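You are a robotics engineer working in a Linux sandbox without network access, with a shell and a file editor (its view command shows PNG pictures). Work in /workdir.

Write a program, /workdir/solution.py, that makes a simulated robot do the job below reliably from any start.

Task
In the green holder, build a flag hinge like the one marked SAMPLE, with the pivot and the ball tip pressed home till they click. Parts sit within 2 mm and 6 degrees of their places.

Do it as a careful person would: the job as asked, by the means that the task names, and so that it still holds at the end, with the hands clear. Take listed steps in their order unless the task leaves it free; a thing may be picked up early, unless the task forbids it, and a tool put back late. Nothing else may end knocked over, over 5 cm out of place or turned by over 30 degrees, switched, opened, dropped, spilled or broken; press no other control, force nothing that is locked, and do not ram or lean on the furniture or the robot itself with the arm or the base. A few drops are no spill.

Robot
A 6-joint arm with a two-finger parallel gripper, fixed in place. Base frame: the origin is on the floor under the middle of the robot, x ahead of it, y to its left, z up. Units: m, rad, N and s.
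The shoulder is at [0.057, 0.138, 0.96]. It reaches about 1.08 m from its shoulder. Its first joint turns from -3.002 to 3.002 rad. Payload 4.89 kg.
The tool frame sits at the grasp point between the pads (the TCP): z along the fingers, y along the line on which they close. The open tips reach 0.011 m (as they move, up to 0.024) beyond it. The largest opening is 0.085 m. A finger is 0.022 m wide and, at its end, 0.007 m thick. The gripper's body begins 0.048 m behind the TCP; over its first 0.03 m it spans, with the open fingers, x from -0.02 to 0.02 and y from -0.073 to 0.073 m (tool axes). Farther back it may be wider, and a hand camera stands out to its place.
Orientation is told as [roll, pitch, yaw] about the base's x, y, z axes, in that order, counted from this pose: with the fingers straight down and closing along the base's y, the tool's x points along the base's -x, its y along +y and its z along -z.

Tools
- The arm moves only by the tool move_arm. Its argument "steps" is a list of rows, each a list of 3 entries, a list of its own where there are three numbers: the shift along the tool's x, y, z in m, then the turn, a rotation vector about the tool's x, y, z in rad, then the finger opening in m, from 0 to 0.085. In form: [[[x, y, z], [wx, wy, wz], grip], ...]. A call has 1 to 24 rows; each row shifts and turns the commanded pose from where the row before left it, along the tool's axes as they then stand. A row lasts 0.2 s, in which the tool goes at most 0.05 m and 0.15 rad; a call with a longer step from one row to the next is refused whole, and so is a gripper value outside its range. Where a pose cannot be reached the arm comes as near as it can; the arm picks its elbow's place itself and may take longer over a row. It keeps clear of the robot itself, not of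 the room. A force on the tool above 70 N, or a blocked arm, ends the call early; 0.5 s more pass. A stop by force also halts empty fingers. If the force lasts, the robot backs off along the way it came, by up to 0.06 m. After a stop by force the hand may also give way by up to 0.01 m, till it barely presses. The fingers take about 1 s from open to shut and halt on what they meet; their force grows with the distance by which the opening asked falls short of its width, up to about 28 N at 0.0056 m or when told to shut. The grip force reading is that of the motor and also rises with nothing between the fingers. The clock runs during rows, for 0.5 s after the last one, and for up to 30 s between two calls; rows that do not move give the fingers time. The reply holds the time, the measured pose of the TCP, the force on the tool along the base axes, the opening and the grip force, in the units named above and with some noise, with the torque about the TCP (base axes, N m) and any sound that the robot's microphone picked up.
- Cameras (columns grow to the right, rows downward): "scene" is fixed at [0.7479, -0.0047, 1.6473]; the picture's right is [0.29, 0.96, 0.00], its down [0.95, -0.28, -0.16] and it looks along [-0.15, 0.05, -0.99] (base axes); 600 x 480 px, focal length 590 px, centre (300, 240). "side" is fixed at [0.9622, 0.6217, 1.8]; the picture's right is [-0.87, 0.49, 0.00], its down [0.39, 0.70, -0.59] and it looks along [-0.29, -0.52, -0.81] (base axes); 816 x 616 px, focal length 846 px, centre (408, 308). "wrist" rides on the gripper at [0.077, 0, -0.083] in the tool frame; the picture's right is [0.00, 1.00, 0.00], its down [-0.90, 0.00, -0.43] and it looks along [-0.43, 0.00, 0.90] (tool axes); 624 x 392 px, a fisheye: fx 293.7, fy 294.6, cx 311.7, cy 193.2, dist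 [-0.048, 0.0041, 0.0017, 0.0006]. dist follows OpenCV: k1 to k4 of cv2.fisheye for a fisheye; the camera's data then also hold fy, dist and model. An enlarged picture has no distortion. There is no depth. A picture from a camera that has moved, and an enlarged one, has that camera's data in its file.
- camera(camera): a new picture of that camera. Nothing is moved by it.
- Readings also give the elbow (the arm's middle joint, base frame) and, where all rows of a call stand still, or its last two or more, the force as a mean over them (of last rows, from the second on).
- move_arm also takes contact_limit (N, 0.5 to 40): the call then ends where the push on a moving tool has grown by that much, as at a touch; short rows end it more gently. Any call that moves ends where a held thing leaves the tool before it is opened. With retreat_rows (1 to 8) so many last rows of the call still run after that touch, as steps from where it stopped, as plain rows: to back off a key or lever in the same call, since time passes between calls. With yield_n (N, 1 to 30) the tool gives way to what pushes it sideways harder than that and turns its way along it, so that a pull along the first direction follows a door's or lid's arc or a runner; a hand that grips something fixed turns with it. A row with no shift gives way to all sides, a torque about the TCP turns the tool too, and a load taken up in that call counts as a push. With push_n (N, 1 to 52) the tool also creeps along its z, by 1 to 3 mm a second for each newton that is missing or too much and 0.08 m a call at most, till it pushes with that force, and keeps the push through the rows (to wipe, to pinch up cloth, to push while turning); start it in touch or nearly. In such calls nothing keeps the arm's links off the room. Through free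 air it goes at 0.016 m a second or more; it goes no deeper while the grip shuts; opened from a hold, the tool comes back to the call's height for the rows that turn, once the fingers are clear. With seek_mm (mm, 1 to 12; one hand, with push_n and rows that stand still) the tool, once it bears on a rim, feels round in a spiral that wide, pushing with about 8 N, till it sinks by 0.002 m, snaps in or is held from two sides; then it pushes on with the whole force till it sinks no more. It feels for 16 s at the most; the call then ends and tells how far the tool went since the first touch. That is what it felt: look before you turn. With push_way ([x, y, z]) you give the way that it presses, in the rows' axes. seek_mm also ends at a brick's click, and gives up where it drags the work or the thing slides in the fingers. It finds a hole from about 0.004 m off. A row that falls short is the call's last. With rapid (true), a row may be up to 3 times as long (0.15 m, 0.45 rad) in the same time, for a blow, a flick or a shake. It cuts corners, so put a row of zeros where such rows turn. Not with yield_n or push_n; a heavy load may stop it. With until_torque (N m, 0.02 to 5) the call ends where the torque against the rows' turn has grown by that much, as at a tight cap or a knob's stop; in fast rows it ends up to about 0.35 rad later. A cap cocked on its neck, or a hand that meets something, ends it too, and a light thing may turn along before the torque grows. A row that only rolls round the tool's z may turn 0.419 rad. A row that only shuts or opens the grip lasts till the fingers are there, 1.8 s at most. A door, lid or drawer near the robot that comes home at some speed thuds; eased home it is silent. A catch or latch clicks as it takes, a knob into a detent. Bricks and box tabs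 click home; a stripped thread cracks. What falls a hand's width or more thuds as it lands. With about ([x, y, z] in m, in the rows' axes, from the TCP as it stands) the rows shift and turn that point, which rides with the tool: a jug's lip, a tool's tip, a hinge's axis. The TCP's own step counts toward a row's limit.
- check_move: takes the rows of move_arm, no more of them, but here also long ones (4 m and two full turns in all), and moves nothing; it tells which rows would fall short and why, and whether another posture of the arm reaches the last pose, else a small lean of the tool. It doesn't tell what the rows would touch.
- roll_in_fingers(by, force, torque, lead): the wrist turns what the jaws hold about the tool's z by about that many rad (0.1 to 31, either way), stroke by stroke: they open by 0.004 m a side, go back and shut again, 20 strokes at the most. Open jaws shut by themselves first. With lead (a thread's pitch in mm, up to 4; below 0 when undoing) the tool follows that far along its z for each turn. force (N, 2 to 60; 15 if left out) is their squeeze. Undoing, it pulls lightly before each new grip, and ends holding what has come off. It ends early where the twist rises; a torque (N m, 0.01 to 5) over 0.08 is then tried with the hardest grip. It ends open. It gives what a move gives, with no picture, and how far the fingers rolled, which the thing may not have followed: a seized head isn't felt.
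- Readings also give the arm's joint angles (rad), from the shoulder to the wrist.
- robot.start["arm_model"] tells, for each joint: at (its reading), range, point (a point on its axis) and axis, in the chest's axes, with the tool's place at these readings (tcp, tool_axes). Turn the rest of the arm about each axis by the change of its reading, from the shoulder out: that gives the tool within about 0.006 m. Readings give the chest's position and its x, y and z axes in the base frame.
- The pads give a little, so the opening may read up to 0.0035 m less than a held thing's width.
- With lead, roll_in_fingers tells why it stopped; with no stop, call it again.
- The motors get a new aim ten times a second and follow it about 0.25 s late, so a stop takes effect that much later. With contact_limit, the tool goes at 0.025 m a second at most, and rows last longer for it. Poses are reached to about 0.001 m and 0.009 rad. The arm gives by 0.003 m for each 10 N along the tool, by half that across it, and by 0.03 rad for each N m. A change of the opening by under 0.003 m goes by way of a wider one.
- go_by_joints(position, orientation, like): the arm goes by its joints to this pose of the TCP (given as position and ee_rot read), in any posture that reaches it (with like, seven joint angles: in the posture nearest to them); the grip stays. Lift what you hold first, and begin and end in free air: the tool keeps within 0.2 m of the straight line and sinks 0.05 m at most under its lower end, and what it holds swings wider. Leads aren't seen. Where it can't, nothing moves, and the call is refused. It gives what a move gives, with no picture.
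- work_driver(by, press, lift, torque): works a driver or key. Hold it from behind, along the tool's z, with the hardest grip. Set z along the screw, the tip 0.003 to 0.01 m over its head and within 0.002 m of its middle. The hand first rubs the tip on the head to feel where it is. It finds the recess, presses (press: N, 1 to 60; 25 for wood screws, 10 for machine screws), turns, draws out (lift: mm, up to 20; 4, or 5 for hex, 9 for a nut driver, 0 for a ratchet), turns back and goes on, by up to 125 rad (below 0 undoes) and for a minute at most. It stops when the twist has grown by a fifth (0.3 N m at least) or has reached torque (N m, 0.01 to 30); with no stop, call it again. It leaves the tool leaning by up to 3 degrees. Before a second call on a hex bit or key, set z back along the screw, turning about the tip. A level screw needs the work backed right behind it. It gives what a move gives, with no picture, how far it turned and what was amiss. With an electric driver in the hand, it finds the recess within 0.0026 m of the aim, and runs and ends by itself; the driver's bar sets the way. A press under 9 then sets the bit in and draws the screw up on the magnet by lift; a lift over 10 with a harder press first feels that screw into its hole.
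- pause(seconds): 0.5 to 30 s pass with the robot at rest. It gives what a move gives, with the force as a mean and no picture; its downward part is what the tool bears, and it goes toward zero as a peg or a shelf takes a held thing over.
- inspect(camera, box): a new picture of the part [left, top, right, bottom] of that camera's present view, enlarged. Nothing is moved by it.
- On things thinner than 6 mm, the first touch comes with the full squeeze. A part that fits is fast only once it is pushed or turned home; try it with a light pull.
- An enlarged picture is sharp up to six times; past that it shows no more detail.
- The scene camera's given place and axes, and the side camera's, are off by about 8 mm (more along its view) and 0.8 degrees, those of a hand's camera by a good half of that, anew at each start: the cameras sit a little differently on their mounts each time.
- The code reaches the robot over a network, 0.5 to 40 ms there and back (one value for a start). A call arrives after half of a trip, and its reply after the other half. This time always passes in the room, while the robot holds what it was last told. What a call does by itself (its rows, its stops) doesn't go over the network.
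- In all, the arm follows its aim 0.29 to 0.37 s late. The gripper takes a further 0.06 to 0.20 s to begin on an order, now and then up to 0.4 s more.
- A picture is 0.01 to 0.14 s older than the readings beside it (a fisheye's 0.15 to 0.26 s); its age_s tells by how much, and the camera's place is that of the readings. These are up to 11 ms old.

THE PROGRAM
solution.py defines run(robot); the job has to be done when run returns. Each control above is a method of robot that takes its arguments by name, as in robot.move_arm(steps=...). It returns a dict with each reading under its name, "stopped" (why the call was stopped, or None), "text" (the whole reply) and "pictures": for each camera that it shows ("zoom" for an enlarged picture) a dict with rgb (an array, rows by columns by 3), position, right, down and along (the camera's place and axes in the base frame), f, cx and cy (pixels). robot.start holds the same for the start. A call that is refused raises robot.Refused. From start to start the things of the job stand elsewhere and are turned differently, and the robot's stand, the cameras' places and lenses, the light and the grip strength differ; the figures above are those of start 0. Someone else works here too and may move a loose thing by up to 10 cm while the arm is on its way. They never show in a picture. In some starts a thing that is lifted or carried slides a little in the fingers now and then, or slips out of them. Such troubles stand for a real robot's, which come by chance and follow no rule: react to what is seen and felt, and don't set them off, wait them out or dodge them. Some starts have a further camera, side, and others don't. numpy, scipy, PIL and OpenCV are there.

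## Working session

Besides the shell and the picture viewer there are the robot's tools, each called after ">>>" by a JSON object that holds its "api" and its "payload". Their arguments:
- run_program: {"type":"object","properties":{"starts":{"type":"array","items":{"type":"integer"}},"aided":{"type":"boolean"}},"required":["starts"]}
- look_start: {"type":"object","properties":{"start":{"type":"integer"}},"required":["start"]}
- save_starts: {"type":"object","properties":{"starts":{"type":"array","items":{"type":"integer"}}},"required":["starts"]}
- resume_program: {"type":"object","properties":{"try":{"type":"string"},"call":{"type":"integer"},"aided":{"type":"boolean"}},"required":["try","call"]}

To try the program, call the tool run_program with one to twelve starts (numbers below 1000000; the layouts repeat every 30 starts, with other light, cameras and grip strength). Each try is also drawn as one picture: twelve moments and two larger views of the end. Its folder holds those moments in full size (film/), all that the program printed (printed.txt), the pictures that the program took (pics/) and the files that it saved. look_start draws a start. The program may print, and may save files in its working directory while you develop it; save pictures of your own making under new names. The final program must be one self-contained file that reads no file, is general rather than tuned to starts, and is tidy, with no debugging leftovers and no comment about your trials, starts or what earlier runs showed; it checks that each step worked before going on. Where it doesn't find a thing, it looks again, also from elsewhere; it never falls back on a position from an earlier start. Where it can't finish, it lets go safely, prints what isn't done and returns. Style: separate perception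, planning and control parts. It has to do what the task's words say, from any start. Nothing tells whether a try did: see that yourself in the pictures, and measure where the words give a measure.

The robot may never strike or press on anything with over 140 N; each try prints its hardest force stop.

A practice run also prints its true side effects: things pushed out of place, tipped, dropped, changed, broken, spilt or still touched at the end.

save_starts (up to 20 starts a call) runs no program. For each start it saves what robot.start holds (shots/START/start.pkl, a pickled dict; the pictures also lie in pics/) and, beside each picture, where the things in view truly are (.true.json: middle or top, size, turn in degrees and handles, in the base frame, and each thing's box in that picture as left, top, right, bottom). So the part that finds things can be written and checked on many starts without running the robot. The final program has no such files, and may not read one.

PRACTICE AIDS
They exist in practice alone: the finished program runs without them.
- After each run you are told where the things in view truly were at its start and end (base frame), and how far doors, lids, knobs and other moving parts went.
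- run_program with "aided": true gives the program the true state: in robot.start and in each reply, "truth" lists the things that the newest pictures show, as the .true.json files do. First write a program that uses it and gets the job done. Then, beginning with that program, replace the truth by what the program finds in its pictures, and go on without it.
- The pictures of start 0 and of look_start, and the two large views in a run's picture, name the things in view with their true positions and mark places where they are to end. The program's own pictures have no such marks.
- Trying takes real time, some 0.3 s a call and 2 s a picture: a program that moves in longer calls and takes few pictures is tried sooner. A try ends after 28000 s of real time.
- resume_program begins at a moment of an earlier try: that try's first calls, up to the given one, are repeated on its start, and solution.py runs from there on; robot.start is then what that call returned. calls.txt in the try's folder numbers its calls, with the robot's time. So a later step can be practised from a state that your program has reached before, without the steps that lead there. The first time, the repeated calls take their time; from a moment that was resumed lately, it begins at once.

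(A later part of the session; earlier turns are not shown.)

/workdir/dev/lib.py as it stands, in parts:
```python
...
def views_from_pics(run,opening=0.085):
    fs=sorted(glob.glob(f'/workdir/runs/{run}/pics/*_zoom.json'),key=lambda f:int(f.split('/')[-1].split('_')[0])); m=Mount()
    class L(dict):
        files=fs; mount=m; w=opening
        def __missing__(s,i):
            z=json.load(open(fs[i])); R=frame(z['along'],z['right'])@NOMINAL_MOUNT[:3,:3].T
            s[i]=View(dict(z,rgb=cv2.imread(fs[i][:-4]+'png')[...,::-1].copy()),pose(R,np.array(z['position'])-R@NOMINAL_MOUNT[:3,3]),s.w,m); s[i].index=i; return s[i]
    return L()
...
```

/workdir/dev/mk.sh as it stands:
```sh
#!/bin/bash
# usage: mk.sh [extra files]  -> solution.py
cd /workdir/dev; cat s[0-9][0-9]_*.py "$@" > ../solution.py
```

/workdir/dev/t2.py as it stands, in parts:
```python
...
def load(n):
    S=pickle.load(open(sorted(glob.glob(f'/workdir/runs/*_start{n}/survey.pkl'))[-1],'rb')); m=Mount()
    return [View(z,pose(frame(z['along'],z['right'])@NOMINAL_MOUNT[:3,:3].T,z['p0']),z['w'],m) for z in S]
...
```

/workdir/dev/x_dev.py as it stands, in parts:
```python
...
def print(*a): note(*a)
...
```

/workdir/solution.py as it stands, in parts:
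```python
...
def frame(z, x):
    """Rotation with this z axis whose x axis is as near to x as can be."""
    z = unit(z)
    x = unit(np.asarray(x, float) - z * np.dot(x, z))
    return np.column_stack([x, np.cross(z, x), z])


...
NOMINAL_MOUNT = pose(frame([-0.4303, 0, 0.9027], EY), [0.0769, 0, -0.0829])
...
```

>>> {"api": "run_program", "payload": {"starts": [6000,6031,6062,6093,6124,6155,6186,6217,6248,6279]}}

```text
start 6000: the program ran to its end; ended at 392 s after 226 calls; force stops 0; side effects: none; picture: runs/050_start6000/film.png
truly, at the start (base frame, m): short hinge wing middle [0.706, -0.068, 0.773], turned 164.0 degrees; brass washer middle [0.702, 0.222, 0.771], turned -98.0 degrees; black ball race middle [0.696, 0.176, 0.774], turned -98.0 degrees; brass washer middle [0.689, 0.131, 0.771], turned -98.0 degrees; long hinge wing middle [0.743, 0.009, 0.772], turned 179.0 degrees; stepped pivot middle [0.749, 0.204, 0.812], turned -98.0 degrees; ball tip middle [0.749, 0.158, 0.775], turned 85.0 degrees; parts board middle [0.718, 0.173, 0.772], turned -98.0 degrees
truly, at the end (base frame, m): short hinge wing middle [0.86, 0.066, 0.781], turned -90.0 degrees; brass washer middle [0.86, 0.085, 0.805], turned -105.0 degrees; black ball race middle [0.86, 0.085, 0.811], turned -115.0 degrees; brass washer middle [0.86, 0.085, 0.816], turned -105.0 degrees; long hinge wing middle [0.86, 0.119, 0.84], turned 91.0 degrees; stepped pivot middle [0.86, 0.085, 0.823], turned -105.0 degrees; ball tip middle [0.86, 0.085, 0.88], turned 82.0 degrees; parts board middle [0.718, 0.173, 0.772], turned -98.0 degrees; parts board middle [0.82, -0.105, 0.768], turned -90.0 degrees; raking hook middle [1.24, 0.229, 0.937], turned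 -87.0 degrees
The hinge is built.

start 6031: the program ran to its end; ended at 399 s after 237 calls; force stops 0; side effects: none; picture: runs/050_start6031/film.png
truly, at the start (base frame, m): short hinge wing middle [0.866, -0.048, 0.778], turned 12.0 degrees; brass washer middle [0.797, 0.2, 0.771], turned -123.0 degrees; black ball race middle [0.772, 0.162, 0.774], turned -123.0 degrees; brass washer middle [0.746, 0.123, 0.771], turned -123.0 degrees; long hinge wing middle [0.924, -0.278, 0.772], turned -166.0 degrees; stepped pivot middle [0.832, 0.164, 0.812], turned -123.0 degrees; ball tip middle [0.796, 0.11, 0.775], turned -123.0 degrees; parts board middle [0.79, 0.149, 0.772], turned -123.0 degrees
truly, at the end (base frame, m): short hinge wing middle [0.91, 0.016, 0.781], turned -90.0 degrees; brass washer middle [0.91, 0.035, 0.805], turned -133.0 degrees; black ball race middle [0.91, 0.035, 0.811], turned -121.0 degrees; brass washer middle [0.91, 0.034, 0.816], turned -134.0 degrees; long hinge wing middle [0.91, 0.069, 0.84], turned 90.0 degrees; stepped pivot middle [0.91, 0.035, 0.823], turned -139.0 degrees; ball tip middle [0.91, 0.035, 0.88], turned -132.0 degrees; parts board middle [0.79, 0.149, 0.772], turned -123.0 degrees; parts board middle [0.87, -0.155, 0.768], turned -90.0 degrees; raking hook middle [1.29, 0.179, 0.937], turned -87.0 degrees
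truly, parts that move: press ram slides from 0 (shut) to 86 (open) mm: -0 at the start, -0 to -0 on the way, -0 at the end; hinge's free leaf turns from 178 (shut) to 0 (open) degrees: -0 at the start, -0 to -0 on the way, -0 at the end; hinge's free leaf turns from 178 (shut) to 0 (open) degrees: -0 at the start, -0 to -0 on the way, -0 at the end
The hinge is built.

start 6062: the program ran to its end; ended at 446 s after 259 calls; force stops 0; side effects: none; picture: runs/050_start6062/film.png
truly, at the start (base frame, m): short hinge wing middle [0.654, -0.136, 0.757], turned 91.0 degrees; brass washer middle [0.752, 0.095, 0.771], turned -126.0 degrees; black ball race middle [0.725, 0.058, 0.774], turned -126.0 degrees; brass washer middle [0.698, 0.02, 0.771], turned -126.0 degrees; long hinge wing middle [0.783, -0.31, 0.772], turned 45.0 degrees; stepped pivot middle [0.785, 0.057, 0.812], turned -126.0 degrees; ball tip middle [0.747, 0.004, 0.775], turned -126.0 degrees; parts board middle [0.736, -0.165, 0.768], turned -114.0 degrees; parts board middle [0.742, 0.045, 0.772], turned -126.0 degrees
truly, at the end (base frame, m): short hinge wing middle [0.86, -0.034, 0.781], turned -90.0 degrees; brass washer middle [0.86, -0.015, 0.805], turned -137.0 degrees; black ball race middle [0.86, -0.015, 0.811], turned -119.0 degrees; brass washer middle [0.86, -0.015, 0.816], turned -129.0 degrees; long hinge wing middle [0.86, 0.019, 0.84], turned 91.0 degrees; stepped pivot middle [0.86, -0.015, 0.823], turned -135.0 degrees; ball tip middle [0.86, -0.015, 0.88], turned -133.0 degrees; parts board middle [0.742, 0.045, 0.772], turned -126.0 degrees; parts board middle [0.736, -0.165, 0.768], turned -114.0 degrees; raking hook middle [1.24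, 0.129, 0.937], turned -87.0 degrees
truly, parts that move: press ram slides from 0 (shut) to 86 (open) mm: -0 at the start, -0 to -0 on the way, -0 at the end; hinge's free leaf turns from 178 (shut) to 0 (open) degrees: -0 at the start, -0 to -0 on the way, -0 at the end
The hinge is built.

start 6093: the program ran to its end; ended at 431 s after 245 calls; force stops 0; side effects: none; picture: runs/050_start6093/film.png
truly, at the start (base frame, m): short hinge wing middle [0.653, -0.345, 0.773], turned 45.0 degrees; brass washer middle [0.695, 0.071, 0.771], turned -95.0 degrees; black ball race middle [0.691, 0.025, 0.774], turned -95.0 degrees; brass washer middle [0.686, -0.021, 0.771], turned -95.0 degrees; long hinge wing middle [0.694, -0.134, 0.772], turned -59.0 degrees; stepped pivot middle [0.742, 0.055, 0.812], turned -95.0 degrees; ball tip middle [0.735, 0.023, 0.775], turned 160.0 degrees
truly, at the end (base frame, m): short hinge wing middle [0.81, -0.084, 0.781], turned -90.0 degrees; brass washer middle [0.81, -0.065, 0.805], turned -107.0 degrees; black ball race middle [0.81, -0.065, 0.811], turned -120.0 degrees; brass washer middle [0.81, -0.065, 0.816], turned -90.0 degrees; long hinge wing middle [0.81, -0.031, 0.84], turned 89.0 degrees; stepped pivot middle [0.81, -0.065, 0.823], turned -105.0 degrees; ball tip middle [0.81, -0.065, 0.88], turned 146.0 degrees; parts board middle [0.712, 0.023, 0.772], turned -95.0 degrees; parts board middle [0.77, -0.255, 0.768], turned -90.0 degrees; raking hook middle [1.19, 0.079, 0.937], turned -87.0 degrees
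The hinge is built.

start 6124: the program ran to its end; ended at 634 s after 356 calls; force stops 0; side effects: none; picture: runs/050_start6124/film.png
truly, at the start (base frame, m): short hinge wing middle [0.638, -0.283, 0.757], turned 84.0 degrees; brass washer middle [0.78, 0.153, 0.771], turned -53.0 degrees; black ball race middle [0.808, 0.116, 0.774], turned -53.0 degrees; brass washer middle [0.835, 0.08, 0.771], turned -53.0 degrees; long hinge wing middle [0.839, -0.279, 0.772], turned 82.0 degrees; stepped pivot middle [0.826, 0.174, 0.812], turned -53.0 degrees; ball tip middle [0.865, 0.122, 0.775], turned -53.0 degrees; parts board middle [0.825, 0.13, 0.772], turned -53.0 degrees
truly, at the end (base frame, m): short hinge wing middle [0.81, -0.084, 0.781], turned -90.0 degrees; brass washer middle [0.81, -0.065, 0.816], turned -78.0 degrees; black ball race middle [0.81, -0.065, 0.811], turned -78.0 degrees; brass washer middle [0.81, -0.066, 0.805], turned -78.0 degrees; long hinge wing middle [0.81, -0.031, 0.84], turned 90.0 degrees; stepped pivot middle [0.81, -0.065, 0.823], turned -75.0 degrees; ball tip middle [0.81, -0.065, 0.88], turned 49.0 degrees; parts board middle [0.825, 0.13, 0.772], turned -53.0 degrees; parts board middle [0.715, -0.259, 0.768], turned -90.0 degrees; raking hook middle [1.19, 0.079, 0.937], turned -87.0 degrees
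truly, parts that move: press ram slides from 0 (shut) to 86 (open) mm: -0 at the start, -0 to -0 on the way, -0 at the end; hinge's free leaf turns from 178 (shut) to 0 (open) degrees: -0 at the start, -0 to -0 on the way, -0 at the end
Mishap: the arm was stopped on its way: stopped in row 13: the held thing left the tool; the commanded pose is now the measured one.
The hinge is built.

start 6155: the program ran to its end; ended at 395 s after 222 calls; force stops 0; side effects: none; picture: runs/050_start6155/film.png
truly, at the start (base frame, m): short hinge wing middle [0.87, -0.114, 0.783], turned -76.0 degrees; brass washer middle [0.826, 0.278, 0.771], turned -79.0 degrees; black ball race middle [0.834, 0.232, 0.774], turned -79.0 degrees; brass washer middle [0.843, 0.187, 0.771], turned -79.0 degrees; long hinge wing middle [0.701, -0.151, 0.772], turned -154.0 degrees; stepped pivot middle [0.876, 0.276, 0.812], turned -79.0 degrees; ball tip middle [0.888, 0.212, 0.775], turned -79.0 degrees; parts board middle [0.856, 0.237, 0.772], turned -79.0 degrees
truly, at the end (base frame, m): short hinge wing middle [0.86, 0.016, 0.781], turned -90.0 degrees; brass washer middle [0.86, 0.034, 0.816], turned -88.0 degrees; black ball race middle [0.86, 0.034, 0.811], turned -82.0 degrees; brass washer middle [0.86, 0.035, 0.805], turned -90.0 degrees; long hinge wing middle [0.86, 0.069, 0.84], turned 90.0 degrees; stepped pivot middle [0.86, 0.035, 0.823], turned -90.0 degrees; ball tip middle [0.86, 0.035, 0.88], turned -91.0 degrees; parts board middle [0.844, -0.125, 0.768], turned -102.0 degrees; parts board middle [0.856, 0.237, 0.772], turned -79.0 degrees; raking hook middle [1.24, 0.179, 0.937], turned -87.0 degrees
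The hinge is built.

start 6186: the program ran to its end; ended at 808 s after 443 calls; force stops 0; side effects: none; picture: runs/050_start6186/film.png
truly, at the start (base frame, m): short hinge wing middle [0.845, -0.299, 0.773], turned 21.0 degrees; brass washer middle [0.841, 0.245, 0.771], turned -91.0 degrees; black ball race middle [0.84, 0.199, 0.774], turned -91.0 degrees; brass washer middle [0.838, 0.153, 0.771], turned -91.0 degrees; long hinge wing middle [0.638, -0.02, 0.772], turned -132.0 degrees; stepped pivot middle [0.889, 0.233, 0.812], turned -91.0 degrees; ball tip middle [0.899, 0.163, 0.775], turned -118.0 degrees
truly, at the end (base frame, m): short hinge wing middle [0.81, 0.016, 0.781], turned -90.0 degrees; brass washer middle [0.81, 0.035, 0.805], turned -105.0 degrees; black ball race middle [0.81, 0.035, 0.811], turned -91.0 degrees; brass washer middle [0.81, 0.035, 0.816], turned -105.0 degrees; long hinge wing middle [0.81, 0.069, 0.84], turned 90.0 degrees; stepped pivot middle [0.81, 0.035, 0.823], turned -118.0 degrees; ball tip middle [0.81, 0.035, 0.88], turned -129.0 degrees; parts board middle [0.862, 0.198, 0.772], turned -91.0 degrees; parts board middle [0.77, -0.155, 0.768], turned -90.0 degrees; raking hook middle [1.19, 0.179, 0.937], turned -87.0 degrees
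truly, parts that move: press ram slides from 0 (shut) to 86 (open) mm: -0 at the start, -0 to -0 on the way, -0 at the end; hinge's free leaf turns from 178 (shut) to 0 (open) degrees: -0 at the start, -0 to -0 on the way, -0 at the end; hinge's free leaf turns from 178 (shut) to 0 (open) degrees: -0 at the start, -0 to -0 on the way, -0 at the end; hinge's free leaf turns from 178 (shut) to 0 (open) degrees: -0 at the start, -0 to -0 on the way, -0 at the end
Mishap: the arm was stopped on its way: stopped in row 11: the held thing left the tool; the commanded pose is now the measured one.
Mishap: the arm was stopped on its way: stopped in row 12: the held thing left the tool; the commanded pose is now the measured one.
Mishap: the arm was stopped on its way: stopped in row 15: the held thing left the tool; the commanded pose is now the measured one.
Mishap: the arm was stopped on its way: stopped in row 7: the held thing left the tool; the commanded pose is now the measured one.
The hinge is built.

start 6217: the program ran to its end; ended at 420 s after 248 calls; force stops 0; side effects: none; picture: runs/050_start6217/film.png
truly, at the start (base frame, m): short hinge wing middle [0.676, -0.106, 0.773], turned -141.0 degrees; brass washer middle [0.843, 0.287, 0.771], turned -79.0 degrees; black ball race middle [0.851, 0.241, 0.774], turned -79.0 degrees; brass washer middle [0.86, 0.196, 0.771], turned -79.0 degrees; long hinge wing middle [0.777, 0.073, 0.772], turned 51.0 degrees; stepped pivot middle [0.893, 0.285, 0.812], turned -79.0 degrees; ball tip middle [0.898, 0.205, 0.775], turned 2.0 degrees; parts board middle [0.82, -0.105, 0.768], turned -90.0 degrees
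truly, at the end (base frame, m): short hinge wing middle [0.86, 0.066, 0.781], turned -90.0 degrees; brass washer middle [0.86, 0.085, 0.805], turned -72.0 degrees; black ball race middle [0.86, 0.085, 0.811], turned -91.0 degrees; brass washer middle [0.86, 0.085, 0.816], turned -97.0 degrees; long hinge wing middle [0.861, 0.119, 0.84], turned 89.0 degrees; stepped pivot middle [0.86, 0.085, 0.823], turned -91.0 degrees; ball tip middle [0.86, 0.085, 0.88], turned -14.0 degrees; parts board middle [0.873, 0.245, 0.772], turned -79.0 degrees; parts board middle [0.82, -0.105, 0.768], turned -90.0 degrees; raking hook middle [1.24, 0.229, 0.937], turned -87.0 degrees
The hinge is built.

start 6248: the program ran to its end; ended at 521 s after 304 calls; force stops 0; side effects: none; picture: runs/050_start6248/film.png
truly, at the start (base frame, m): short hinge wing middle [0.899, -0.146, 0.773], turned -71.0 degrees; brass washer middle [0.751, 0.204, 0.771], turned -116.0 degrees; black ball race middle [0.731, 0.163, 0.774], turned -116.0 degrees; brass washer middle [0.711, 0.121, 0.771], turned -116.0 degrees; long hinge wing middle [0.766, -0.071, 0.772], turned 121.0 degrees; stepped pivot middle [0.79, 0.173, 0.812], turned -116.0 degrees; ball tip middle [0.752, 0.109, 0.775], turned -82.0 degrees; parts board middle [0.82, -0.205, 0.768], turned -90.0 degrees
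truly, at the end (base frame, m): short hinge wing middle [0.86, -0.035, 0.781], turned -90.0 degrees; brass washer middle [0.86, -0.016, 0.816], turned -137.0 degrees; black ball race middle [0.86, -0.016, 0.811], turned -120.0 degrees; brass washer middle [0.86, -0.016, 0.805], turned -145.0 degrees; long hinge wing middle [0.861, 0.019, 0.84], turned 89.0 degrees; stepped pivot middle [0.86, -0.015, 0.823], turned -138.0 degrees; ball tip middle [0.86, -0.015, 0.88], turned -99.0 degrees; parts board middle [0.751, 0.153, 0.772], turned -116.0 degrees; parts board middle [0.82, -0.205, 0.768], turned -90.0 degrees; raking hook middle [1.24, 0.129, 0.937], turned -87.0 degrees
Mishap: the arm was stopped on its way: stopped in row 12: the held thing left the tool; the commanded pose is now the measured one.
The hinge is built.

start 6279: the program ran to its end; ended at 383 s after 225 calls; force stops 0; side effects: none; picture: runs/050_start6279/film.png
truly, at the start (base frame, m): short hinge wing middle [0.642, -0.267, 0.783], turned -145.0 degrees; brass washer middle [0.694, 0.137, 0.771], turned -70.0 degrees; black ball race middle [0.71, 0.094, 0.774], turned -70.0 degrees; brass washer middle [0.725, 0.051, 0.771], turned -70.0 degrees; long hinge wing middle [0.817, -0.177, 0.772], turned 171.0 degrees; stepped pivot middle [0.744, 0.144, 0.812], turned -70.0 degrees; ball tip middle [0.782, 0.057, 0.775], turned -81.0 degrees; parts board middle [0.73, 0.102, 0.772], turned -70.0 degrees
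truly, at the end (base frame, m): short hinge wing middle [0.81, -0.034, 0.781], turned -90.0 degrees; brass washer middle [0.81, -0.016, 0.816], turned -88.0 degrees; black ball race middle [0.81, -0.016, 0.811], turned -88.0 degrees; brass washer middle [0.81, -0.015, 0.805], turned -70.0 degrees; long hinge wing middle [0.81, 0.019, 0.84], turned 89.0 degrees; stepped pivot middle [0.81, -0.015, 0.823], turned -79.0 degrees; ball tip middle [0.81, -0.015, 0.88], turned -88.0 degrees; parts board middle [0.73, 0.102, 0.772], turned -70.0 degrees; parts board middle [0.686, -0.212, 0.768], turned -94.0 degrees; raking hook middle [1.19, 0.129, 0.937], turned -87.0 degrees
The hinge is built.
```

>>> {"api": "run_program", "payload": {"starts": [6310,6341,6372,6403,6434,6465,6496,6527,6558,6589]}}

```text
start 6310: the program ran to its end; ended at 429 s after 249 calls; force stops 0; side effects: none; picture: runs/051_start6310/film.png
truly, at the start (base frame, m): short hinge wing middle [0.734, -0.032, 0.773], turned -108.0 degrees; brass washer middle [0.875, 0.388, 0.771], turned -107.0 degrees; black ball race middle [0.862, 0.344, 0.774], turned -107.0 degrees; brass washer middle [0.848, 0.3, 0.771], turned -107.0 degrees; long hinge wing middle [0.746, 0.091, 0.772], turned 159.0 degrees; stepped pivot middle [0.919, 0.363, 0.812], turned -107.0 degrees; ball tip middle [0.909, 0.315, 0.775], turned -170.0 degrees
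truly, at the end (base frame, m): short hinge wing middle [0.91, 0.116, 0.781], turned -90.0 degrees; brass washer middle [0.91, 0.135, 0.816], turned -122.0 degrees; black ball race middle [0.91, 0.135, 0.811], turned -117.0 degrees; brass washer middle [0.91, 0.135, 0.805], turned -111.0 degrees; long hinge wing middle [0.911, 0.169, 0.84], turned 89.0 degrees; stepped pivot middle [0.91, 0.135, 0.823], turned -119.0 degrees; ball tip middle [0.91, 0.135, 0.88], turned -175.0 degrees; parts board middle [0.883, 0.338, 0.772], turned -107.0 degrees; parts board middle [0.87, -0.055, 0.768], turned -90.0 degrees; raking hook middle [1.29, 0.279, 0.937], turned -87.0 degrees
truly, parts that move: press ram slides from 0 (shut) to 86 (open) mm: -0 at the start, -0 to -0 on the way, -0 at the end
The hinge is built.

start 6341: the program ran to its end; ended at 734 s after 409 calls; force stops 1, the hardest at 70 N; side effects: none; picture: runs/051_start6341/film.png
truly, at the start (base frame, m): short hinge wing middle [0.708, -0.184, 0.773], turned -18.0 degrees; brass washer middle [0.755, 0.163, 0.771], turned -99.0 degrees; black ball race middle [0.748, 0.117, 0.774], turned -99.0 degrees; brass washer middle [0.74, 0.072, 0.771], turned -99.0 degrees; long hinge wing middle [0.794, -0.103, 0.756], turned 103.0 degrees; stepped pivot middle [0.802, 0.144, 0.812], turned -99.0 degrees; ball tip middle [0.781, 0.117, 0.775], turned -96.0 degrees
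truly, at the end (base frame, m): short hinge wing middle [0.86, -0.084, 0.781], turned -91.0 degrees; brass washer middle [0.86, -0.065, 0.805], turned -121.0 degrees; black ball race middle [0.86, -0.065, 0.811], turned -74.0 degrees; brass washer middle [0.86, -0.065, 0.816], turned -104.0 degrees; long hinge wing middle [0.86, -0.031, 0.84], turned 90.0 degrees; stepped pivot middle [0.86, -0.065, 0.823], turned -111.0 degrees; ball tip middle [0.86, -0.065, 0.88], turned -119.0 degrees; parts board middle [0.77, 0.114, 0.772], turned -99.0 degrees; parts board middle [0.82, -0.255, 0.768], turned -90.0 degrees; raking hook middle [1.24, 0.079, 0.937], turned -87.0 degrees
truly, parts that move: press ram slides from 0 (shut) to 86 (open) mm: -0 at the start, -0 to -0 on the way, -0 at the end
Mishap: the arm was stopped on its way: stopped in row 13: the held thing left the tool; the commanded pose is now the measured one.
Mishap: the arm was stopped on its way: stopped in row 4: the force on the tool passed its limit at 70 N (the readings are from after the stop); the commanded pose is now the measured one.
Mishap: no free way for the arm.
Mishap: the arm was stopped on its way: stopped in row 7: the held thing left the tool; the commanded pose is now the measured one.
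The hinge is built.

start 6372: the program ran to its end; ended at 407 s after 234 calls; force stops 0; side effects: none; picture: runs/051_start6372/film.png
truly, at the start (base frame, m): short hinge wing middle [0.773, 0.441, 0.777], turned 23.0 degrees; brass washer middle [0.579, 0.602, 0.771], turned -32.0 degrees; black ball race middle [0.617, 0.577, 0.774], turned -32.0 degrees; brass washer middle [0.656, 0.552, 0.771], turned -32.0 degrees; long hinge wing middle [0.876, 0.218, 0.772], turned 45.0 degrees; stepped pivot middle [0.614, 0.637, 0.812], turned -32.0 degrees; ball tip middle [0.669, 0.602, 0.775], turned -32.0 degrees; parts board middle [0.795, 0.293, 0.768], turned -45.0 degrees
truly, at the end (base frame, m): short hinge wing middle [0.703, 0.443, 0.781], turned -46.0 degrees; brass washer middle [0.69, 0.456, 0.816], turned -40.0 degrees; black ball race middle [0.69, 0.456, 0.811], turned -32.0 degrees; brass washer middle [0.69, 0.456, 0.805], turned -62.0 degrees; long hinge wing middle [0.666, 0.48, 0.84], turned 135.0 degrees; stepped pivot middle [0.69, 0.456, 0.823], turned -50.0 degrees; ball tip middle [0.689, 0.456, 0.88], turned -45.0 degrees; parts board middle [0.629, 0.596, 0.772], turned -32.0 degrees; parts board middle [0.795, 0.293, 0.768], turned -45.0 degrees; raking hook middle [0.856, 0.827, 0.937], turned -42.0 degrees
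truly, parts that move: press ram slides from 0 (shut) to 86 (open) mm: -0 at the start, -0 to -0 on the way, -0 at the end; hinge's free leaf turns from 178 (shut) to 0 (open) degrees: -0 at the start, -0 to -0 on the way, -0 at the end
The hinge is built.

start 6403: the program ran to its end; ended at 474 s after 290 calls; force stops 0; side effects: none; picture: runs/051_start6403/film.png
truly, at the start (base frame, m): short hinge wing middle [0.823, -0.071, 0.783], turned 66.0 degrees; brass washer middle [0.798, 0.265, 0.771], turned -88.0 degrees; black ball race middle [0.799, 0.219, 0.774], turned -88.0 degrees; brass washer middle [0.801, 0.173, 0.771], turned -88.0 degrees; long hinge wing middle [0.962, -0.125, 0.772], turned 84.0 degrees; stepped pivot middle [0.847, 0.256, 0.812], turned -88.0 degrees; ball tip middle [0.849, 0.191, 0.775], turned -88.0 degrees
truly, at the end (base frame, m): short hinge wing middle [0.96, 0.066, 0.781], turned -90.0 degrees; brass washer middle [0.96, 0.084, 0.816], turned -62.0 degrees; black ball race middle [0.96, 0.085, 0.811], turned -118.0 degrees; brass washer middle [0.96, 0.085, 0.805], turned -74.0 degrees; long hinge wing middle [0.96, 0.119, 0.84], turned 90.0 degrees; stepped pivot middle [0.96, 0.085, 0.823], turned -109.0 degrees; ball tip middle [0.96, 0.085, 0.88], turned -167.0 degrees; parts board middle [0.821, 0.22, 0.772], turned -88.0 degrees; parts board middle [0.848, -0.039, 0.768], turned -97.0 degrees; raking hook middle [1.34, 0.229, 0.937], turned -87.0 degrees
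truly, parts that move: press ram slides from 0 (shut) to 86 (open) mm: -0 at the start, -0 to -0 on the way, -0 at the end
Mishap: the ball tip is not where it was.
The hinge is built.

start 6434: the program ran to its end; ended at 422 s after 241 calls; force stops 0; side effects: none; picture: runs/051_start6434/film.png
truly, at the start (base frame, m): short hinge wing middle [0.856, -0.356, 0.779], turned 44.0 degrees; brass washer middle [0.862, 0.129, 0.771], turned -100.0 degrees; black ball race middle [0.854, 0.084, 0.774], turned -100.0 degrees; brass washer middle [0.846, 0.039, 0.771], turned -100.0 degrees; long hinge wing middle [0.81, -0.118, 0.772], turned -164.0 degrees; stepped pivot middle [0.909, 0.11, 0.812], turned -100.0 degrees; ball tip middle [0.897, 0.046, 0.775], turned -100.0 degrees; parts board middle [0.878, -0.279, 0.768], turned -113.0 degrees
truly, at the end (base frame, m): short hinge wing middle [0.91, -0.084, 0.781], turned -90.0 degrees; brass washer middle [0.91, -0.066, 0.816], turned -114.0 degrees; black ball race middle [0.91, -0.066, 0.811], turned -105.0 degrees; brass washer middle [0.91, -0.066, 0.805], turned -105.0 degrees; long hinge wing middle [0.91, -0.031, 0.84], turned 90.0 degrees; stepped pivot middle [0.91, -0.065, 0.823], turned -116.0 degrees; ball tip middle [0.91, -0.065, 0.88], turned -114.0 degrees; parts board middle [0.876, 0.081, 0.772], turned -100.0 degrees; parts board middle [0.878, -0.279, 0.768], turned -113.0 degrees; raking hook middle [1.29, 0.079, 0.937], turned -87.0 degrees
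truly, parts that move: press ram slides from 0 (shut) to 86 (open) mm: -0 at the start, -0 to -0 on the way, -0 at the end; hinge's free leaf turns from 178 (shut) to 0 (open) degrees: -0 at the start, -0 to -0 on the way, -0 at the end
The hinge is built.

start 6465: the program ran to its end; ended at 515 s after 301 calls; force stops 0; side effects: none; picture: runs/051_start6465/film.png
truly, at the start (base frame, m): short hinge wing middle [0.626, -0.029, 0.783], turned 1.0 degrees; brass washer middle [0.685, 0.267, 0.771], turned -61.0 degrees; black ball race middle [0.707, 0.226, 0.774], turned -61.0 degrees; brass washer middle [0.729, 0.186, 0.771], turned -61.0 degrees; long hinge wing middle [0.748, -0.15, 0.772], turned 28.0 degrees; stepped pivot middle [0.733, 0.281, 0.812], turned -61.0 degrees; ball tip middle [0.764, 0.224, 0.775], turned -61.0 degrees; parts board middle [0.665, -0.014, 0.768], turned -106.0 degrees
truly, at the end (base frame, m): short hinge wing middle [0.81, 0.116, 0.781], turned -90.0 degrees; brass washer middle [0.81, 0.135, 0.816], turned -60.0 degrees; black ball race middle [0.81, 0.135, 0.811], turned -75.0 degrees; brass washer middle [0.81, 0.135, 0.805], turned -75.0 degrees; long hinge wing middle [0.811, 0.169, 0.84], turned 89.0 degrees; stepped pivot middle [0.81, 0.135, 0.823], turned -72.0 degrees; ball tip middle [0.81, 0.135, 0.88], turned -67.0 degrees; parts board middle [0.726, 0.237, 0.772], turned -61.0 degrees; parts board middle [0.665, -0.014, 0.768], turned -106.0 degrees; raking hook middle [1.19, 0.279, 0.937], turned -87.0 degrees
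truly, parts that move: hinge's free leaf turns from 178 (shut) to 0 (open) degrees: -0 at the start, -0 to -0 on the way, -0 at the end
Mishap: the pivot has slid in the fingers.
Mishap: the arm was stopped on its way: stopped in row 7: the held thing left the tool; the commanded pose is now the measured one.
The hinge is built.

start 6496: the program ran to its end; ended at 391 s after 230 calls; force stops 0; side effects: none; picture: runs/051_start6496/film.png
truly, at the start (base frame, m): short hinge wing middle [0.772, -0.117, 0.773], turned -147.0 degrees; brass washer middle [0.869, 0.129, 0.771], turned -91.0 degrees; black ball race middle [0.868, 0.083, 0.774], turned -91.0 degrees; brass washer middle [0.868, 0.037, 0.771], turned -91.0 degrees; long hinge wing middle [0.887, -0.176, 0.776], turned -72.0 degrees; stepped pivot middle [0.918, 0.117, 0.812], turned -91.0 degrees; ball tip middle [0.903, 0.061, 0.775], turned -71.0 degrees; parts board middle [0.82, -0.255, 0.768], turned -90.0 degrees
truly, at the end (base frame, m): short hinge wing middle [0.86, -0.084, 0.781], turned -90.0 degrees; brass washer middle [0.86, -0.065, 0.816], turned -106.0 degrees; black ball race middle [0.86, -0.065, 0.811], turned -113.0 degrees; brass washer middle [0.86, -0.065, 0.805], turned -75.0 degrees; long hinge wing middle [0.86, -0.031, 0.84], turned 90.0 degrees; stepped pivot middle [0.86, -0.065, 0.823], turned -104.0 degrees; ball tip middle [0.86, -0.065, 0.88], turned -83.0 degrees; parts board middle [0.89, 0.082, 0.772], turned -91.0 degrees; parts board middle [0.82, -0.255, 0.768], turned -90.0 degrees; raking hook middle [1.24, 0.079, 0.937], turned -87.0 degrees
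truly, parts that move: press ram slides from 0 (shut) to 86 (open) mm: -0 at the start, -0 to -0 on the way, -0 at the end
The hinge is built.

start 6527: the program ran to its end; ended at 455 s after 267 calls; force stops 0; side effects: none; picture: runs/051_start6527/film.png
truly, at the start (base frame, m): short hinge wing middle [0.759, -0.157, 0.773], turned 133.0 degrees; brass washer middle [0.729, 0.152, 0.771], turned -63.0 degrees; black ball race middle [0.75, 0.111, 0.774], turned -63.0 degrees; brass washer middle [0.771, 0.07, 0.771], turned -63.0 degrees; long hinge wing middle [0.819, -0.038, 0.772], turned 134.0 degrees; stepped pivot middle [0.778, 0.165, 0.812], turned -63.0 degrees; ball tip middle [0.807, 0.107, 0.775], turned -63.0 degrees
truly, at the end (base frame, m): short hinge wing middle [0.91, -0.034, 0.781], turned -90.0 degrees; brass washer middle [0.91, -0.015, 0.816], turned -75.0 degrees; black ball race middle [0.91, -0.015, 0.811], turned -68.0 degrees; brass washer middle [0.91, -0.015, 0.805], turned -73.0 degrees; long hinge wing middle [0.91, 0.019, 0.84], turned 90.0 degrees; stepped pivot middle [0.91, -0.015, 0.823], turned -74.0 degrees; ball tip middle [0.91, -0.014, 0.88], turned -73.0 degrees; parts board middle [0.77, 0.121, 0.772], turned -63.0 degrees; parts board middle [0.87, -0.205, 0.768], turned -90.0 degrees; raking hook middle [1.29, 0.129, 0.937], turned -87.0 degrees
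Mishap: the arm was stopped on its way: stopped in row 7: the held thing left the tool; the commanded pose is now the measured one.
The hinge is built.

start 6558: the program ran to its end; ended at 415 s after 250 calls; force stops 0; side effects: none; picture: runs/051_start6558/film.png
truly, at the start (base frame, m): short hinge wing middle [0.715, -0.211, 0.773], turned 71.0 degrees; brass washer middle [0.778, 0.142, 0.771], turned -91.0 degrees; black ball race middle [0.777, 0.096, 0.774], turned -91.0 degrees; brass washer middle [0.776, 0.05, 0.771], turned -91.0 degrees; long hinge wing middle [0.836, -0.367, 0.772], turned 37.0 degrees; stepped pivot middle [0.827, 0.13, 0.812], turned -91.0 degrees; ball tip middle [0.826, 0.095, 0.775], turned 138.0 degrees; parts board middle [0.82, -0.255, 0.768], turned -90.0 degrees; parts board middle [0.799, 0.095, 0.772], turned -91.0 degrees
truly, at the end (base frame, m): short hinge wing middle [0.86, -0.085, 0.781], turned -90.0 degrees; brass washer middle [0.86, -0.066, 0.816], turned -106.0 degrees; black ball race middle [0.86, -0.066, 0.811], turned -100.0 degrees; brass washer middle [0.86, -0.066, 0.805], turned -100.0 degrees; long hinge wing middle [0.86, -0.031, 0.84], turned 90.0 degrees; stepped pivot middle [0.86, -0.065, 0.823], turned -105.0 degrees; ball tip middle [0.86, -0.065, 0.88], turned 119.0 degrees; parts board middle [0.799, 0.095, 0.772], turned -91.0 degrees; parts board middle [0.82, -0.255, 0.768], turned -90.0 degrees; raking hook middle [1.24, 0.079, 0.937], turned -87.0 degrees
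truly, parts that move: hinge's free leaf turns from 178 (shut) to 0 (open) degrees: -0 at the start, -0 to -0 on the way, -0 at the end
The hinge is built.

start 6589: the program ran to its end; ended at 411 s after 233 calls; force stops 0; side effects: none; picture: runs/051_start6589/film.png
truly, at the start (base frame, m): short hinge wing middle [0.84, -0.266, 0.783], turned 119.0 degrees; brass washer middle [0.973, 0.145, 0.771], turned -122.0 degrees; black ball race middle [0.949, 0.106, 0.774], turned -122.0 degrees; brass washer middle [0.924, 0.067, 0.771], turned -122.0 degrees; long hinge wing middle [0.823, -0.101, 0.772], turned -117.0 degrees; stepped pivot middle [1.009, 0.109, 0.812], turned -122.0 degrees; ball tip middle [0.974, 0.054, 0.775], turned -122.0 degrees
truly, at the end (base frame, m): short hinge wing middle [0.91, -0.034, 0.781], turned -90.0 degrees; brass washer middle [0.91, -0.015, 0.805], turned -165.0 degrees; black ball race middle [0.91, -0.015, 0.811], turned -131.0 degrees; brass washer middle [0.91, -0.015, 0.816], turned -125.0 degrees; long hinge wing middle [0.91, 0.019, 0.84], turned 90.0 degrees; stepped pivot middle [0.91, -0.015, 0.823], turned -135.0 degrees; ball tip middle [0.91, -0.015, 0.88], turned -139.0 degrees; parts board middle [0.967, 0.094, 0.772], turned -122.0 degrees; parts board middle [0.872, -0.253, 0.768], turned -83.0 degrees; raking hook middle [1.29, 0.129, 0.937], turned -87.0 degrees
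truly, parts that move: press ram slides from 0 (shut) to 86 (open) mm: -0 at the start, -0 to -0 on the way, -0 at the end; hinge's free leaf turns from 178 (shut) to 0 (open) degrees: -0 at the start, -0 to -0 on the way, -0 at the end
The hinge is built.
```

View /workdir/runs/050_start6186/film.png

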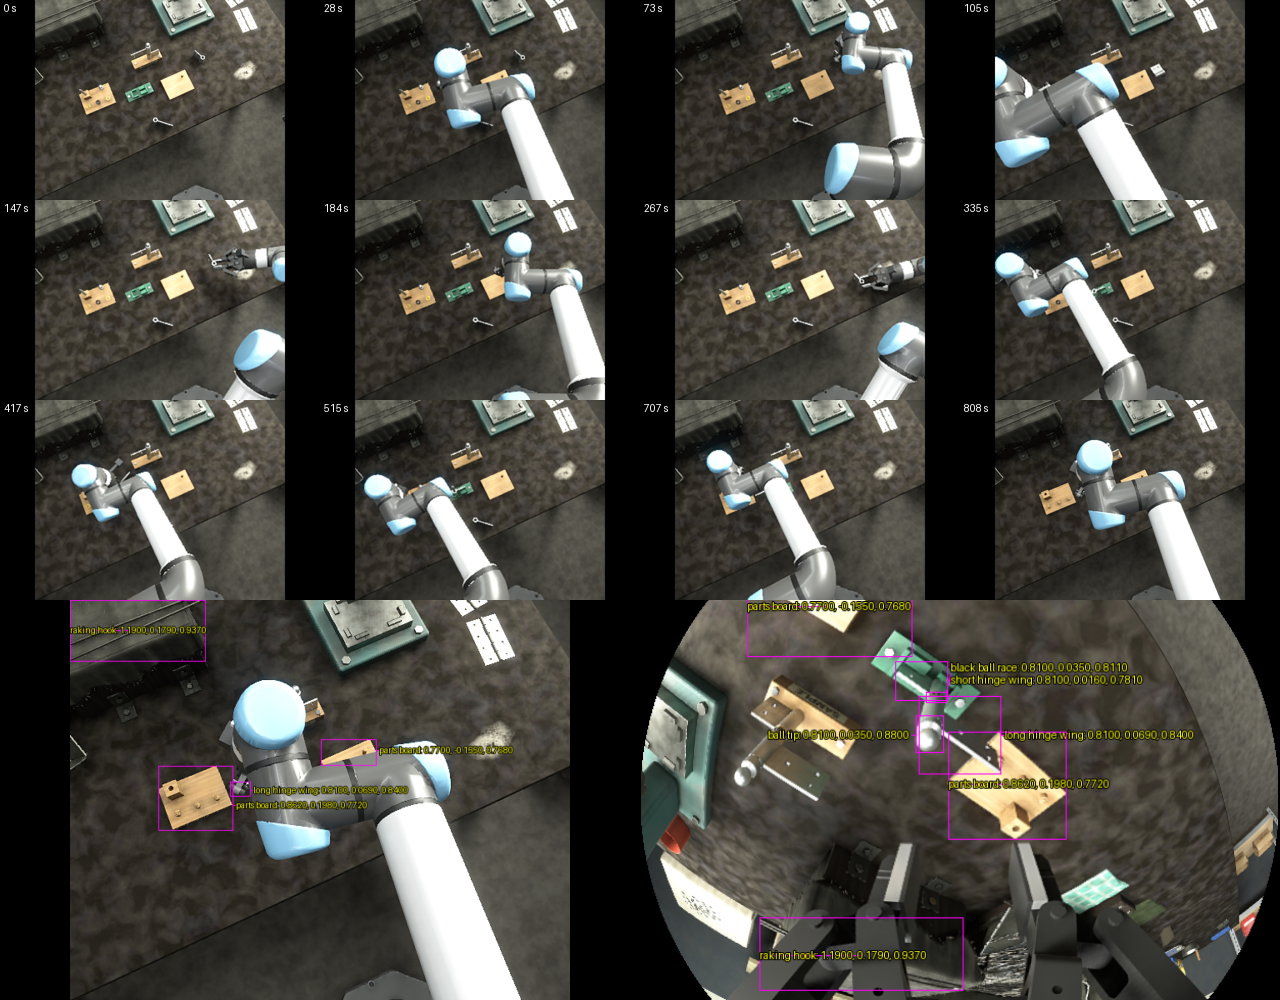

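```bash
cd /workdir/runs/051_start6341; ls; ls pics | wc -l; ls film; head -3 calls.txt; grep -n "def views_from_pics" -A22 ../../dev/lib.py; cd /workdir/dev; ./mk.sh x_dev.py
```

```text
calls.txt
film
film.png
pics
printed.txt
solution.py
230
00_0s.png
01_28s.png
02_60s.png
03_98s.png
04_135s.png
05_173s.png
06_227s.png
07_283s.png
08_355s.png
09_497s.png
10_625s.png
11_734s.png
1 1.5 s move_arm
2 3.0 s move_arm
3 7.1 s move_arm
28:def views_from_pics(run,opening=0.085):
29-    fs=sorted(glob.glob(f'/workdir/runs/{run}/pics/*_zoom.json'),key=lambda f:int(f.split('/')[-1].split('_')[0])); m=Mount()
30-    class L(dict):
31-        files=fs; mount=m; w=opening
32-        def __missing__(s,i):
33-            z=json.load(open(fs[i])); R=frame(z['along'],z['right'])@NOMINAL_MOUNT[:3,:3].T
34-            s[i]=View(dict(z,rgb=cv2.imread(fs[i][:-4]+'png')[...,::-1].copy()),pose(R,np.array(z['position'])-R@NOMINAL_MOUNT[:3,3]),s.w,m); s[i].index=i; return s[i]
35-    return L()
36-def recalibrate(V,idx,at,yaw=-90):
37-    holder=Body(HOLDER,pose(turn(np.radians(yaw)*EZ),at)); vs=[];hs=[]
38-    for i in idx:
39-        v=V[i]; g=best_shift([v],holder,lattice((0.02,0.02,0.008),1.3*MM,v.eye[:3,:3])); s=fit([v],g,Doubt(0.01,0.03))
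40-        if s.quality>0.45: vs.append(v);hs.append(s)
41-    return calibrate(vs,hs,V.mount)
```

>>> {"api": "run_program", "payload": {"starts": [6341]}}

```text
start 6341: the program ran to its end; ended at 502 s after 281 calls; force stops 0; side effects: none; picture: runs/052_start6341/film.png
truly, at the start (base frame, m): short hinge wing middle [0.708, -0.184, 0.773], turned -18.0 degrees; brass washer middle [0.755, 0.163, 0.771], turned -99.0 degrees; black ball race middle [0.748, 0.117, 0.774], turned -99.0 degrees; brass washer middle [0.74, 0.072, 0.771], turned -99.0 degrees; long hinge wing middle [0.794, -0.103, 0.756], turned 103.0 degrees; stepped pivot middle [0.802, 0.144, 0.812], turned -99.0 degrees; ball tip middle [0.781, 0.117, 0.775], turned -96.0 degrees
truly, at the end (base frame, m): short hinge wing middle [0.86, -0.084, 0.781], turned -90.0 degrees; brass washer middle [0.86, -0.065, 0.816], turned -121.0 degrees; black ball race middle [0.86, -0.065, 0.811], turned -117.0 degrees; brass washer middle [0.86, -0.065, 0.805], turned -107.0 degrees; long hinge wing middle [0.861, -0.031, 0.84], turned 89.0 degrees; stepped pivot middle [0.86, -0.065, 0.823], turned -119.0 degrees; ball tip middle [0.86, -0.065, 0.88], turned -105.0 degrees; parts board middle [0.769, 0.114, 0.772], turned -99.0 degrees; parts board middle [0.82, -0.255, 0.768], turned -90.0 degrees; raking hook middle [1.24, 0.079, 0.937], turned -87.0 degrees
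truly, parts that move: press ram slides from 0 (shut) to 86 (open) mm: -0 at the start, -0 to -0 on the way, -0 at the end
The hinge is built.
```

```bash
cd /workdir; cp dev/final_050.py solution.py; cat > /tmp/f1.py <<'EOF'
exec(open('/workdir/dev/lib.py').read())
V=views_from_pics('051_start6341')
calls=[l.split() for l in open('/workdir/runs/051_start6341/calls.txt')]; ins=[c for c in calls if c[3]=='inspect']
for i,f in enumerate(V.files):
    if 12<i<80:
        z=json.load(open(f)); R=frame(z['along'],z['right'])@NOMINAL_MOUNT[:3,:3].T
        print(i,'#'+ins[i][0],ins[i][1],((np.array(z['position'])-R@NOMINAL_MOUNT[:3,3])*1e3).round(0),R[:,2].round(2))
EOF
python /tmp/f1.py
```

```text
13 #31 60.1 [ 692. -178.  900.] [ 0. -0. -1.]
14 #32 60.5 [ 692. -178.  900.] [ 0. -0. -1.]
15 #34 62.7 [ 690. -179.  831.] [ 0. -0. -1.]
16 #48 87.7 [837. -65. 921.] [ 0.19 -0.16 -0.97]
17 #50 92.0 [ 838. -106.  920.] [ 0.19  0.16 -0.97]
18 #52 98.0 [ 659. -383. 1129.] [-0. -0. -1.]
19 #54 100.3 [ 728. -224. 1132.] [ 0. -0. -1.]
20 #56 102.7 [ 758.  -54. 1133.] [ 0.  0. -1.]
21 #58 105.0 [ 752.  107. 1130.] [ 0. -0. -1.]
22 #60 107.3 [ 712.  270. 1131.] [-0. -0. -1.]
23 #63 122.4 [695. -59. 885.] [ 0.04 -0.46 -0.89]
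24 #64 123.2 [695. -59. 885.] [ 0.04 -0.46 -0.89]
25 #66 128.0 [ 663. -138.  812.] [ 0.47  0.05 -0.88]
26 #76 146.8 [ 731. -111.  823.] [-0.67 -0.66 -0.35]
27 #91 173.3 [836. -64. 920.] [ 0.19 -0.16 -0.97]
28 #93 177.7 [ 836. -106.  920.] [ 0.19  0.16 -0.97]
29 #95 183.5 [ 613. -451. 1134.] [ 0.   -0.01 -1.  ]
30 #97 185.9 [ 700. -298. 1129.] [ 0. -0. -1.]
31 #99 188.2 [ 745. -141. 1131.] [-0. -0. -1.]
32 #101 190.5 [ 761.   22. 1132.] [ 0. -0. -1.]
33 #103 192.9 [ 736.  192. 1129.] [-0. -0. -1.]
34 #105 203.8 [ 720. -123.  901.] [ 0.01  0.   -1.  ]
35 #106 204.6 [ 720. -123.  901.] [ 0.01  0.   -1.  ]
36 #108 206.7 [ 718. -126.  831.] [ 0. -0. -1.]
37 #117 222.6 [859. -66. 853.] [ 0. -0. -1.]
38 #125 236.2 [836. -64. 920.] [ 0.19 -0.16 -0.97]
39 #127 240.6 [ 837. -104.  921.] [ 0.19  0.16 -0.97]
40 #129 244.2 [802. 144. 971.] [ 0.01  0.   -1.  ]
41 #130 244.8 [802. 144. 972.] [ 0.01  0.   -1.  ]
42 #132 246.8 [802. 144. 900.] [ 0.    0.01 -1.  ]
43 #142 266.0 [880. -78. 926.] [-0.   -0.01 -1.  ]
44 #144 267.7 [841. -54. 925.] [-0. -0. -1.]
45 #146 269.2 [860. -65. 925.] [-0. -0. -1.]
46 #149 274.5 [879. -77. 948.] [ 0.01  0.02 -1.  ]
47 #151 276.2 [841. -55. 948.] [ 0.01  0.02 -1.  ]
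48 #153 277.7 [860. -67. 948.] [ 0.01  0.02 -1.  ]
49 #166 301.3 [835. -86. 962.] [ 0.19  0.16 -0.97]
50 #168 305.7 [837. -45. 961.] [ 0.19 -0.16 -0.97]
51 #170 309.9 [757. 161. 880.] [ 0. -0. -1.]
52 #171 310.2 [757. 161. 880.] [ 0. -0. -1.]
53 #173 311.9 [755. 162. 806.] [ 0. -0. -1.]
54 #182 327.2 [860. -66. 929.] [ 0. -0. -1.]
55 #192 347.1 [837. -44. 945.] [ 0.19 -0.16 -0.97]
56 #194 351.4 [836. -85. 945.] [ 0.19  0.16 -0.97]
57 #196 355.0 [749. 117. 883.] [ 0. -0. -1.]
58 #197 355.2 [749. 117. 883.] [ 0. -0. -1.]
59 #199 357.0 [748. 118. 812.] [-0. -0. -1.]
60 #207 370.6 [861. -66. 929.] [-0.   -0.01 -1.  ]
61 #209 373.0 [861. -65. 929.] [ 0.01  0.03 -1.  ]
62 #221 393.8 [836. -88. 950.] [ 0.19  0.16 -0.97]
63 #223 398.2 [837. -45. 951.] [ 0.19 -0.16 -0.97]
64 #225 401.4 [741.  70. 877.] [ 0. -0. -1.]
65 #226 401.6 [741.  70. 877.] [ 0. -0. -1.]
66 #228 403.3 [743.  72. 809.] [-0. -0. -1.]
67 #236 416.5 [862. -66. 925.] [ 0. -0. -1.]
68 #250 440.1 [836. -44. 957.] [ 0.19 -0.15 -0.97]
69 #252 444.5 [836. -87. 955.] [ 0.19  0.16 -0.97]
70 #254 448.3 [ 849. -167.  873.] [-0.3   0.27 -0.92]
71 #255 448.9 [ 849. -167.  873.] [-0.3   0.27 -0.92]
72 #257 451.8 [ 825. -149.  813.] [-0.31  0.22 -0.93]
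73 #281 496.6 [ 836. -104.  921.] [ 0.19  0.16 -0.97]
74 #283 500.9 [837. -64. 921.] [ 0.19 -0.16 -0.97]
75 #285 502.7 [838. -10. 981.] [ 0.19 -0.16 -0.97]
76 #287 507.0 [836. -52. 980.] [ 0.19  0.16 -0.97]
77 #289 513.0 [ 710.  269. 1129.] [ 0.  0. -1.]
78 #291 515.4 [ 755.  107. 1132.] [-0.  0. -1.]
79 #293 517.7 [ 758.  -57. 1132.] [ 0.  0. -1.]
```

View /workdir/runs/051_start6341/film.png

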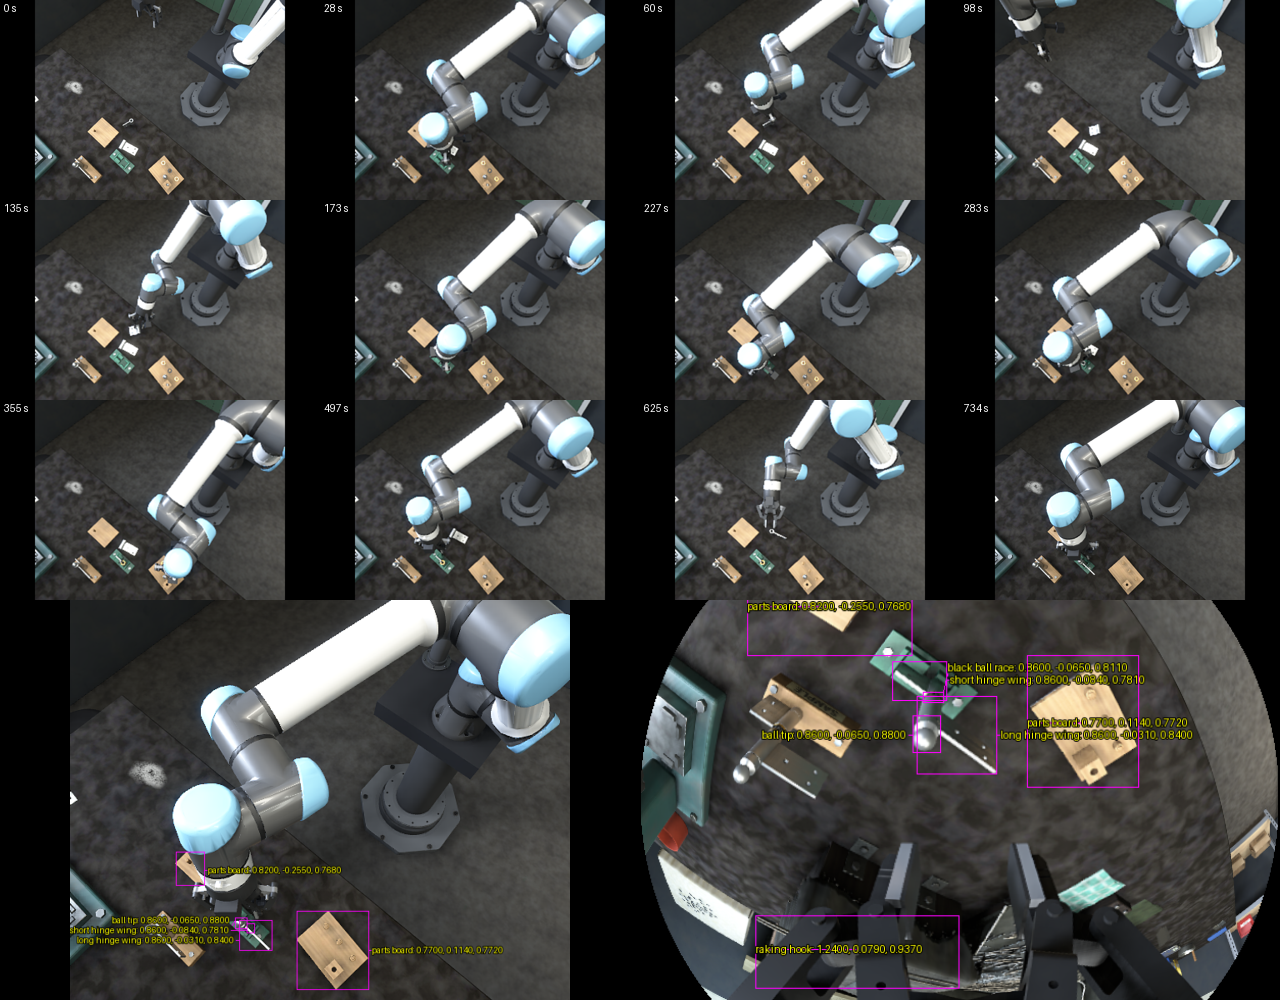

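```bash
cd /workdir; sed -n 74,92p runs/051_start6341/calls.txt | tr '\n' ';'; cat > solution.py <<'EOF'
import numpy as np
from scipy.spatial.transform import Rotation
def run(robot):
    print(robot.start["text"][:900])
    R = Rotation.from_euler("xyz", robot.start["ee_rot"]).as_matrix() @ np.diag([-1.0, 1, -1])
    down = -R[2]
    r = robot.move_arm(steps=[[list(-0.008 * down), [0, 0, 0], 0.0]] + [[[0,0,0],[0,0,0],0.0]]*3)
    print(r["position"], r["force"], r["torque"], r["stopped"])
    for k in range(2):
        r = robot.move_arm(steps=[[[0,0,0],[0,0,0],0.0]]*10, push_n=8, push_way=list(down))
        print(r["position"], r["force"], r["torque"], r["gripper_width"], r["stopped"])
    for c in ("scene", "side", "wrist"):
        try: robot.camera(camera=c)
        except robot.Refused as e: print(e)
EOF
```

```text
74 141.3 s move_arm;75 146.8 s move_arm;76 146.8 s inspect;77 148.3 s move_arm;78 150.0 s move_arm;79 151.6 s move_arm;80 153.4 s move_arm;81 154.7 s move_arm;82 155.8 s move_arm;83 156.9 s move_arm;84 158.0 s move_arm;85 159.7 s move_arm;86 161.9 s move_arm;87 163.8 s move_arm;88 165.9 s move_arm;89 171.4 s move_arm;90 173.3 s move_arm;91 173.3 s inspect;92 177.7 s move_arm;
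```

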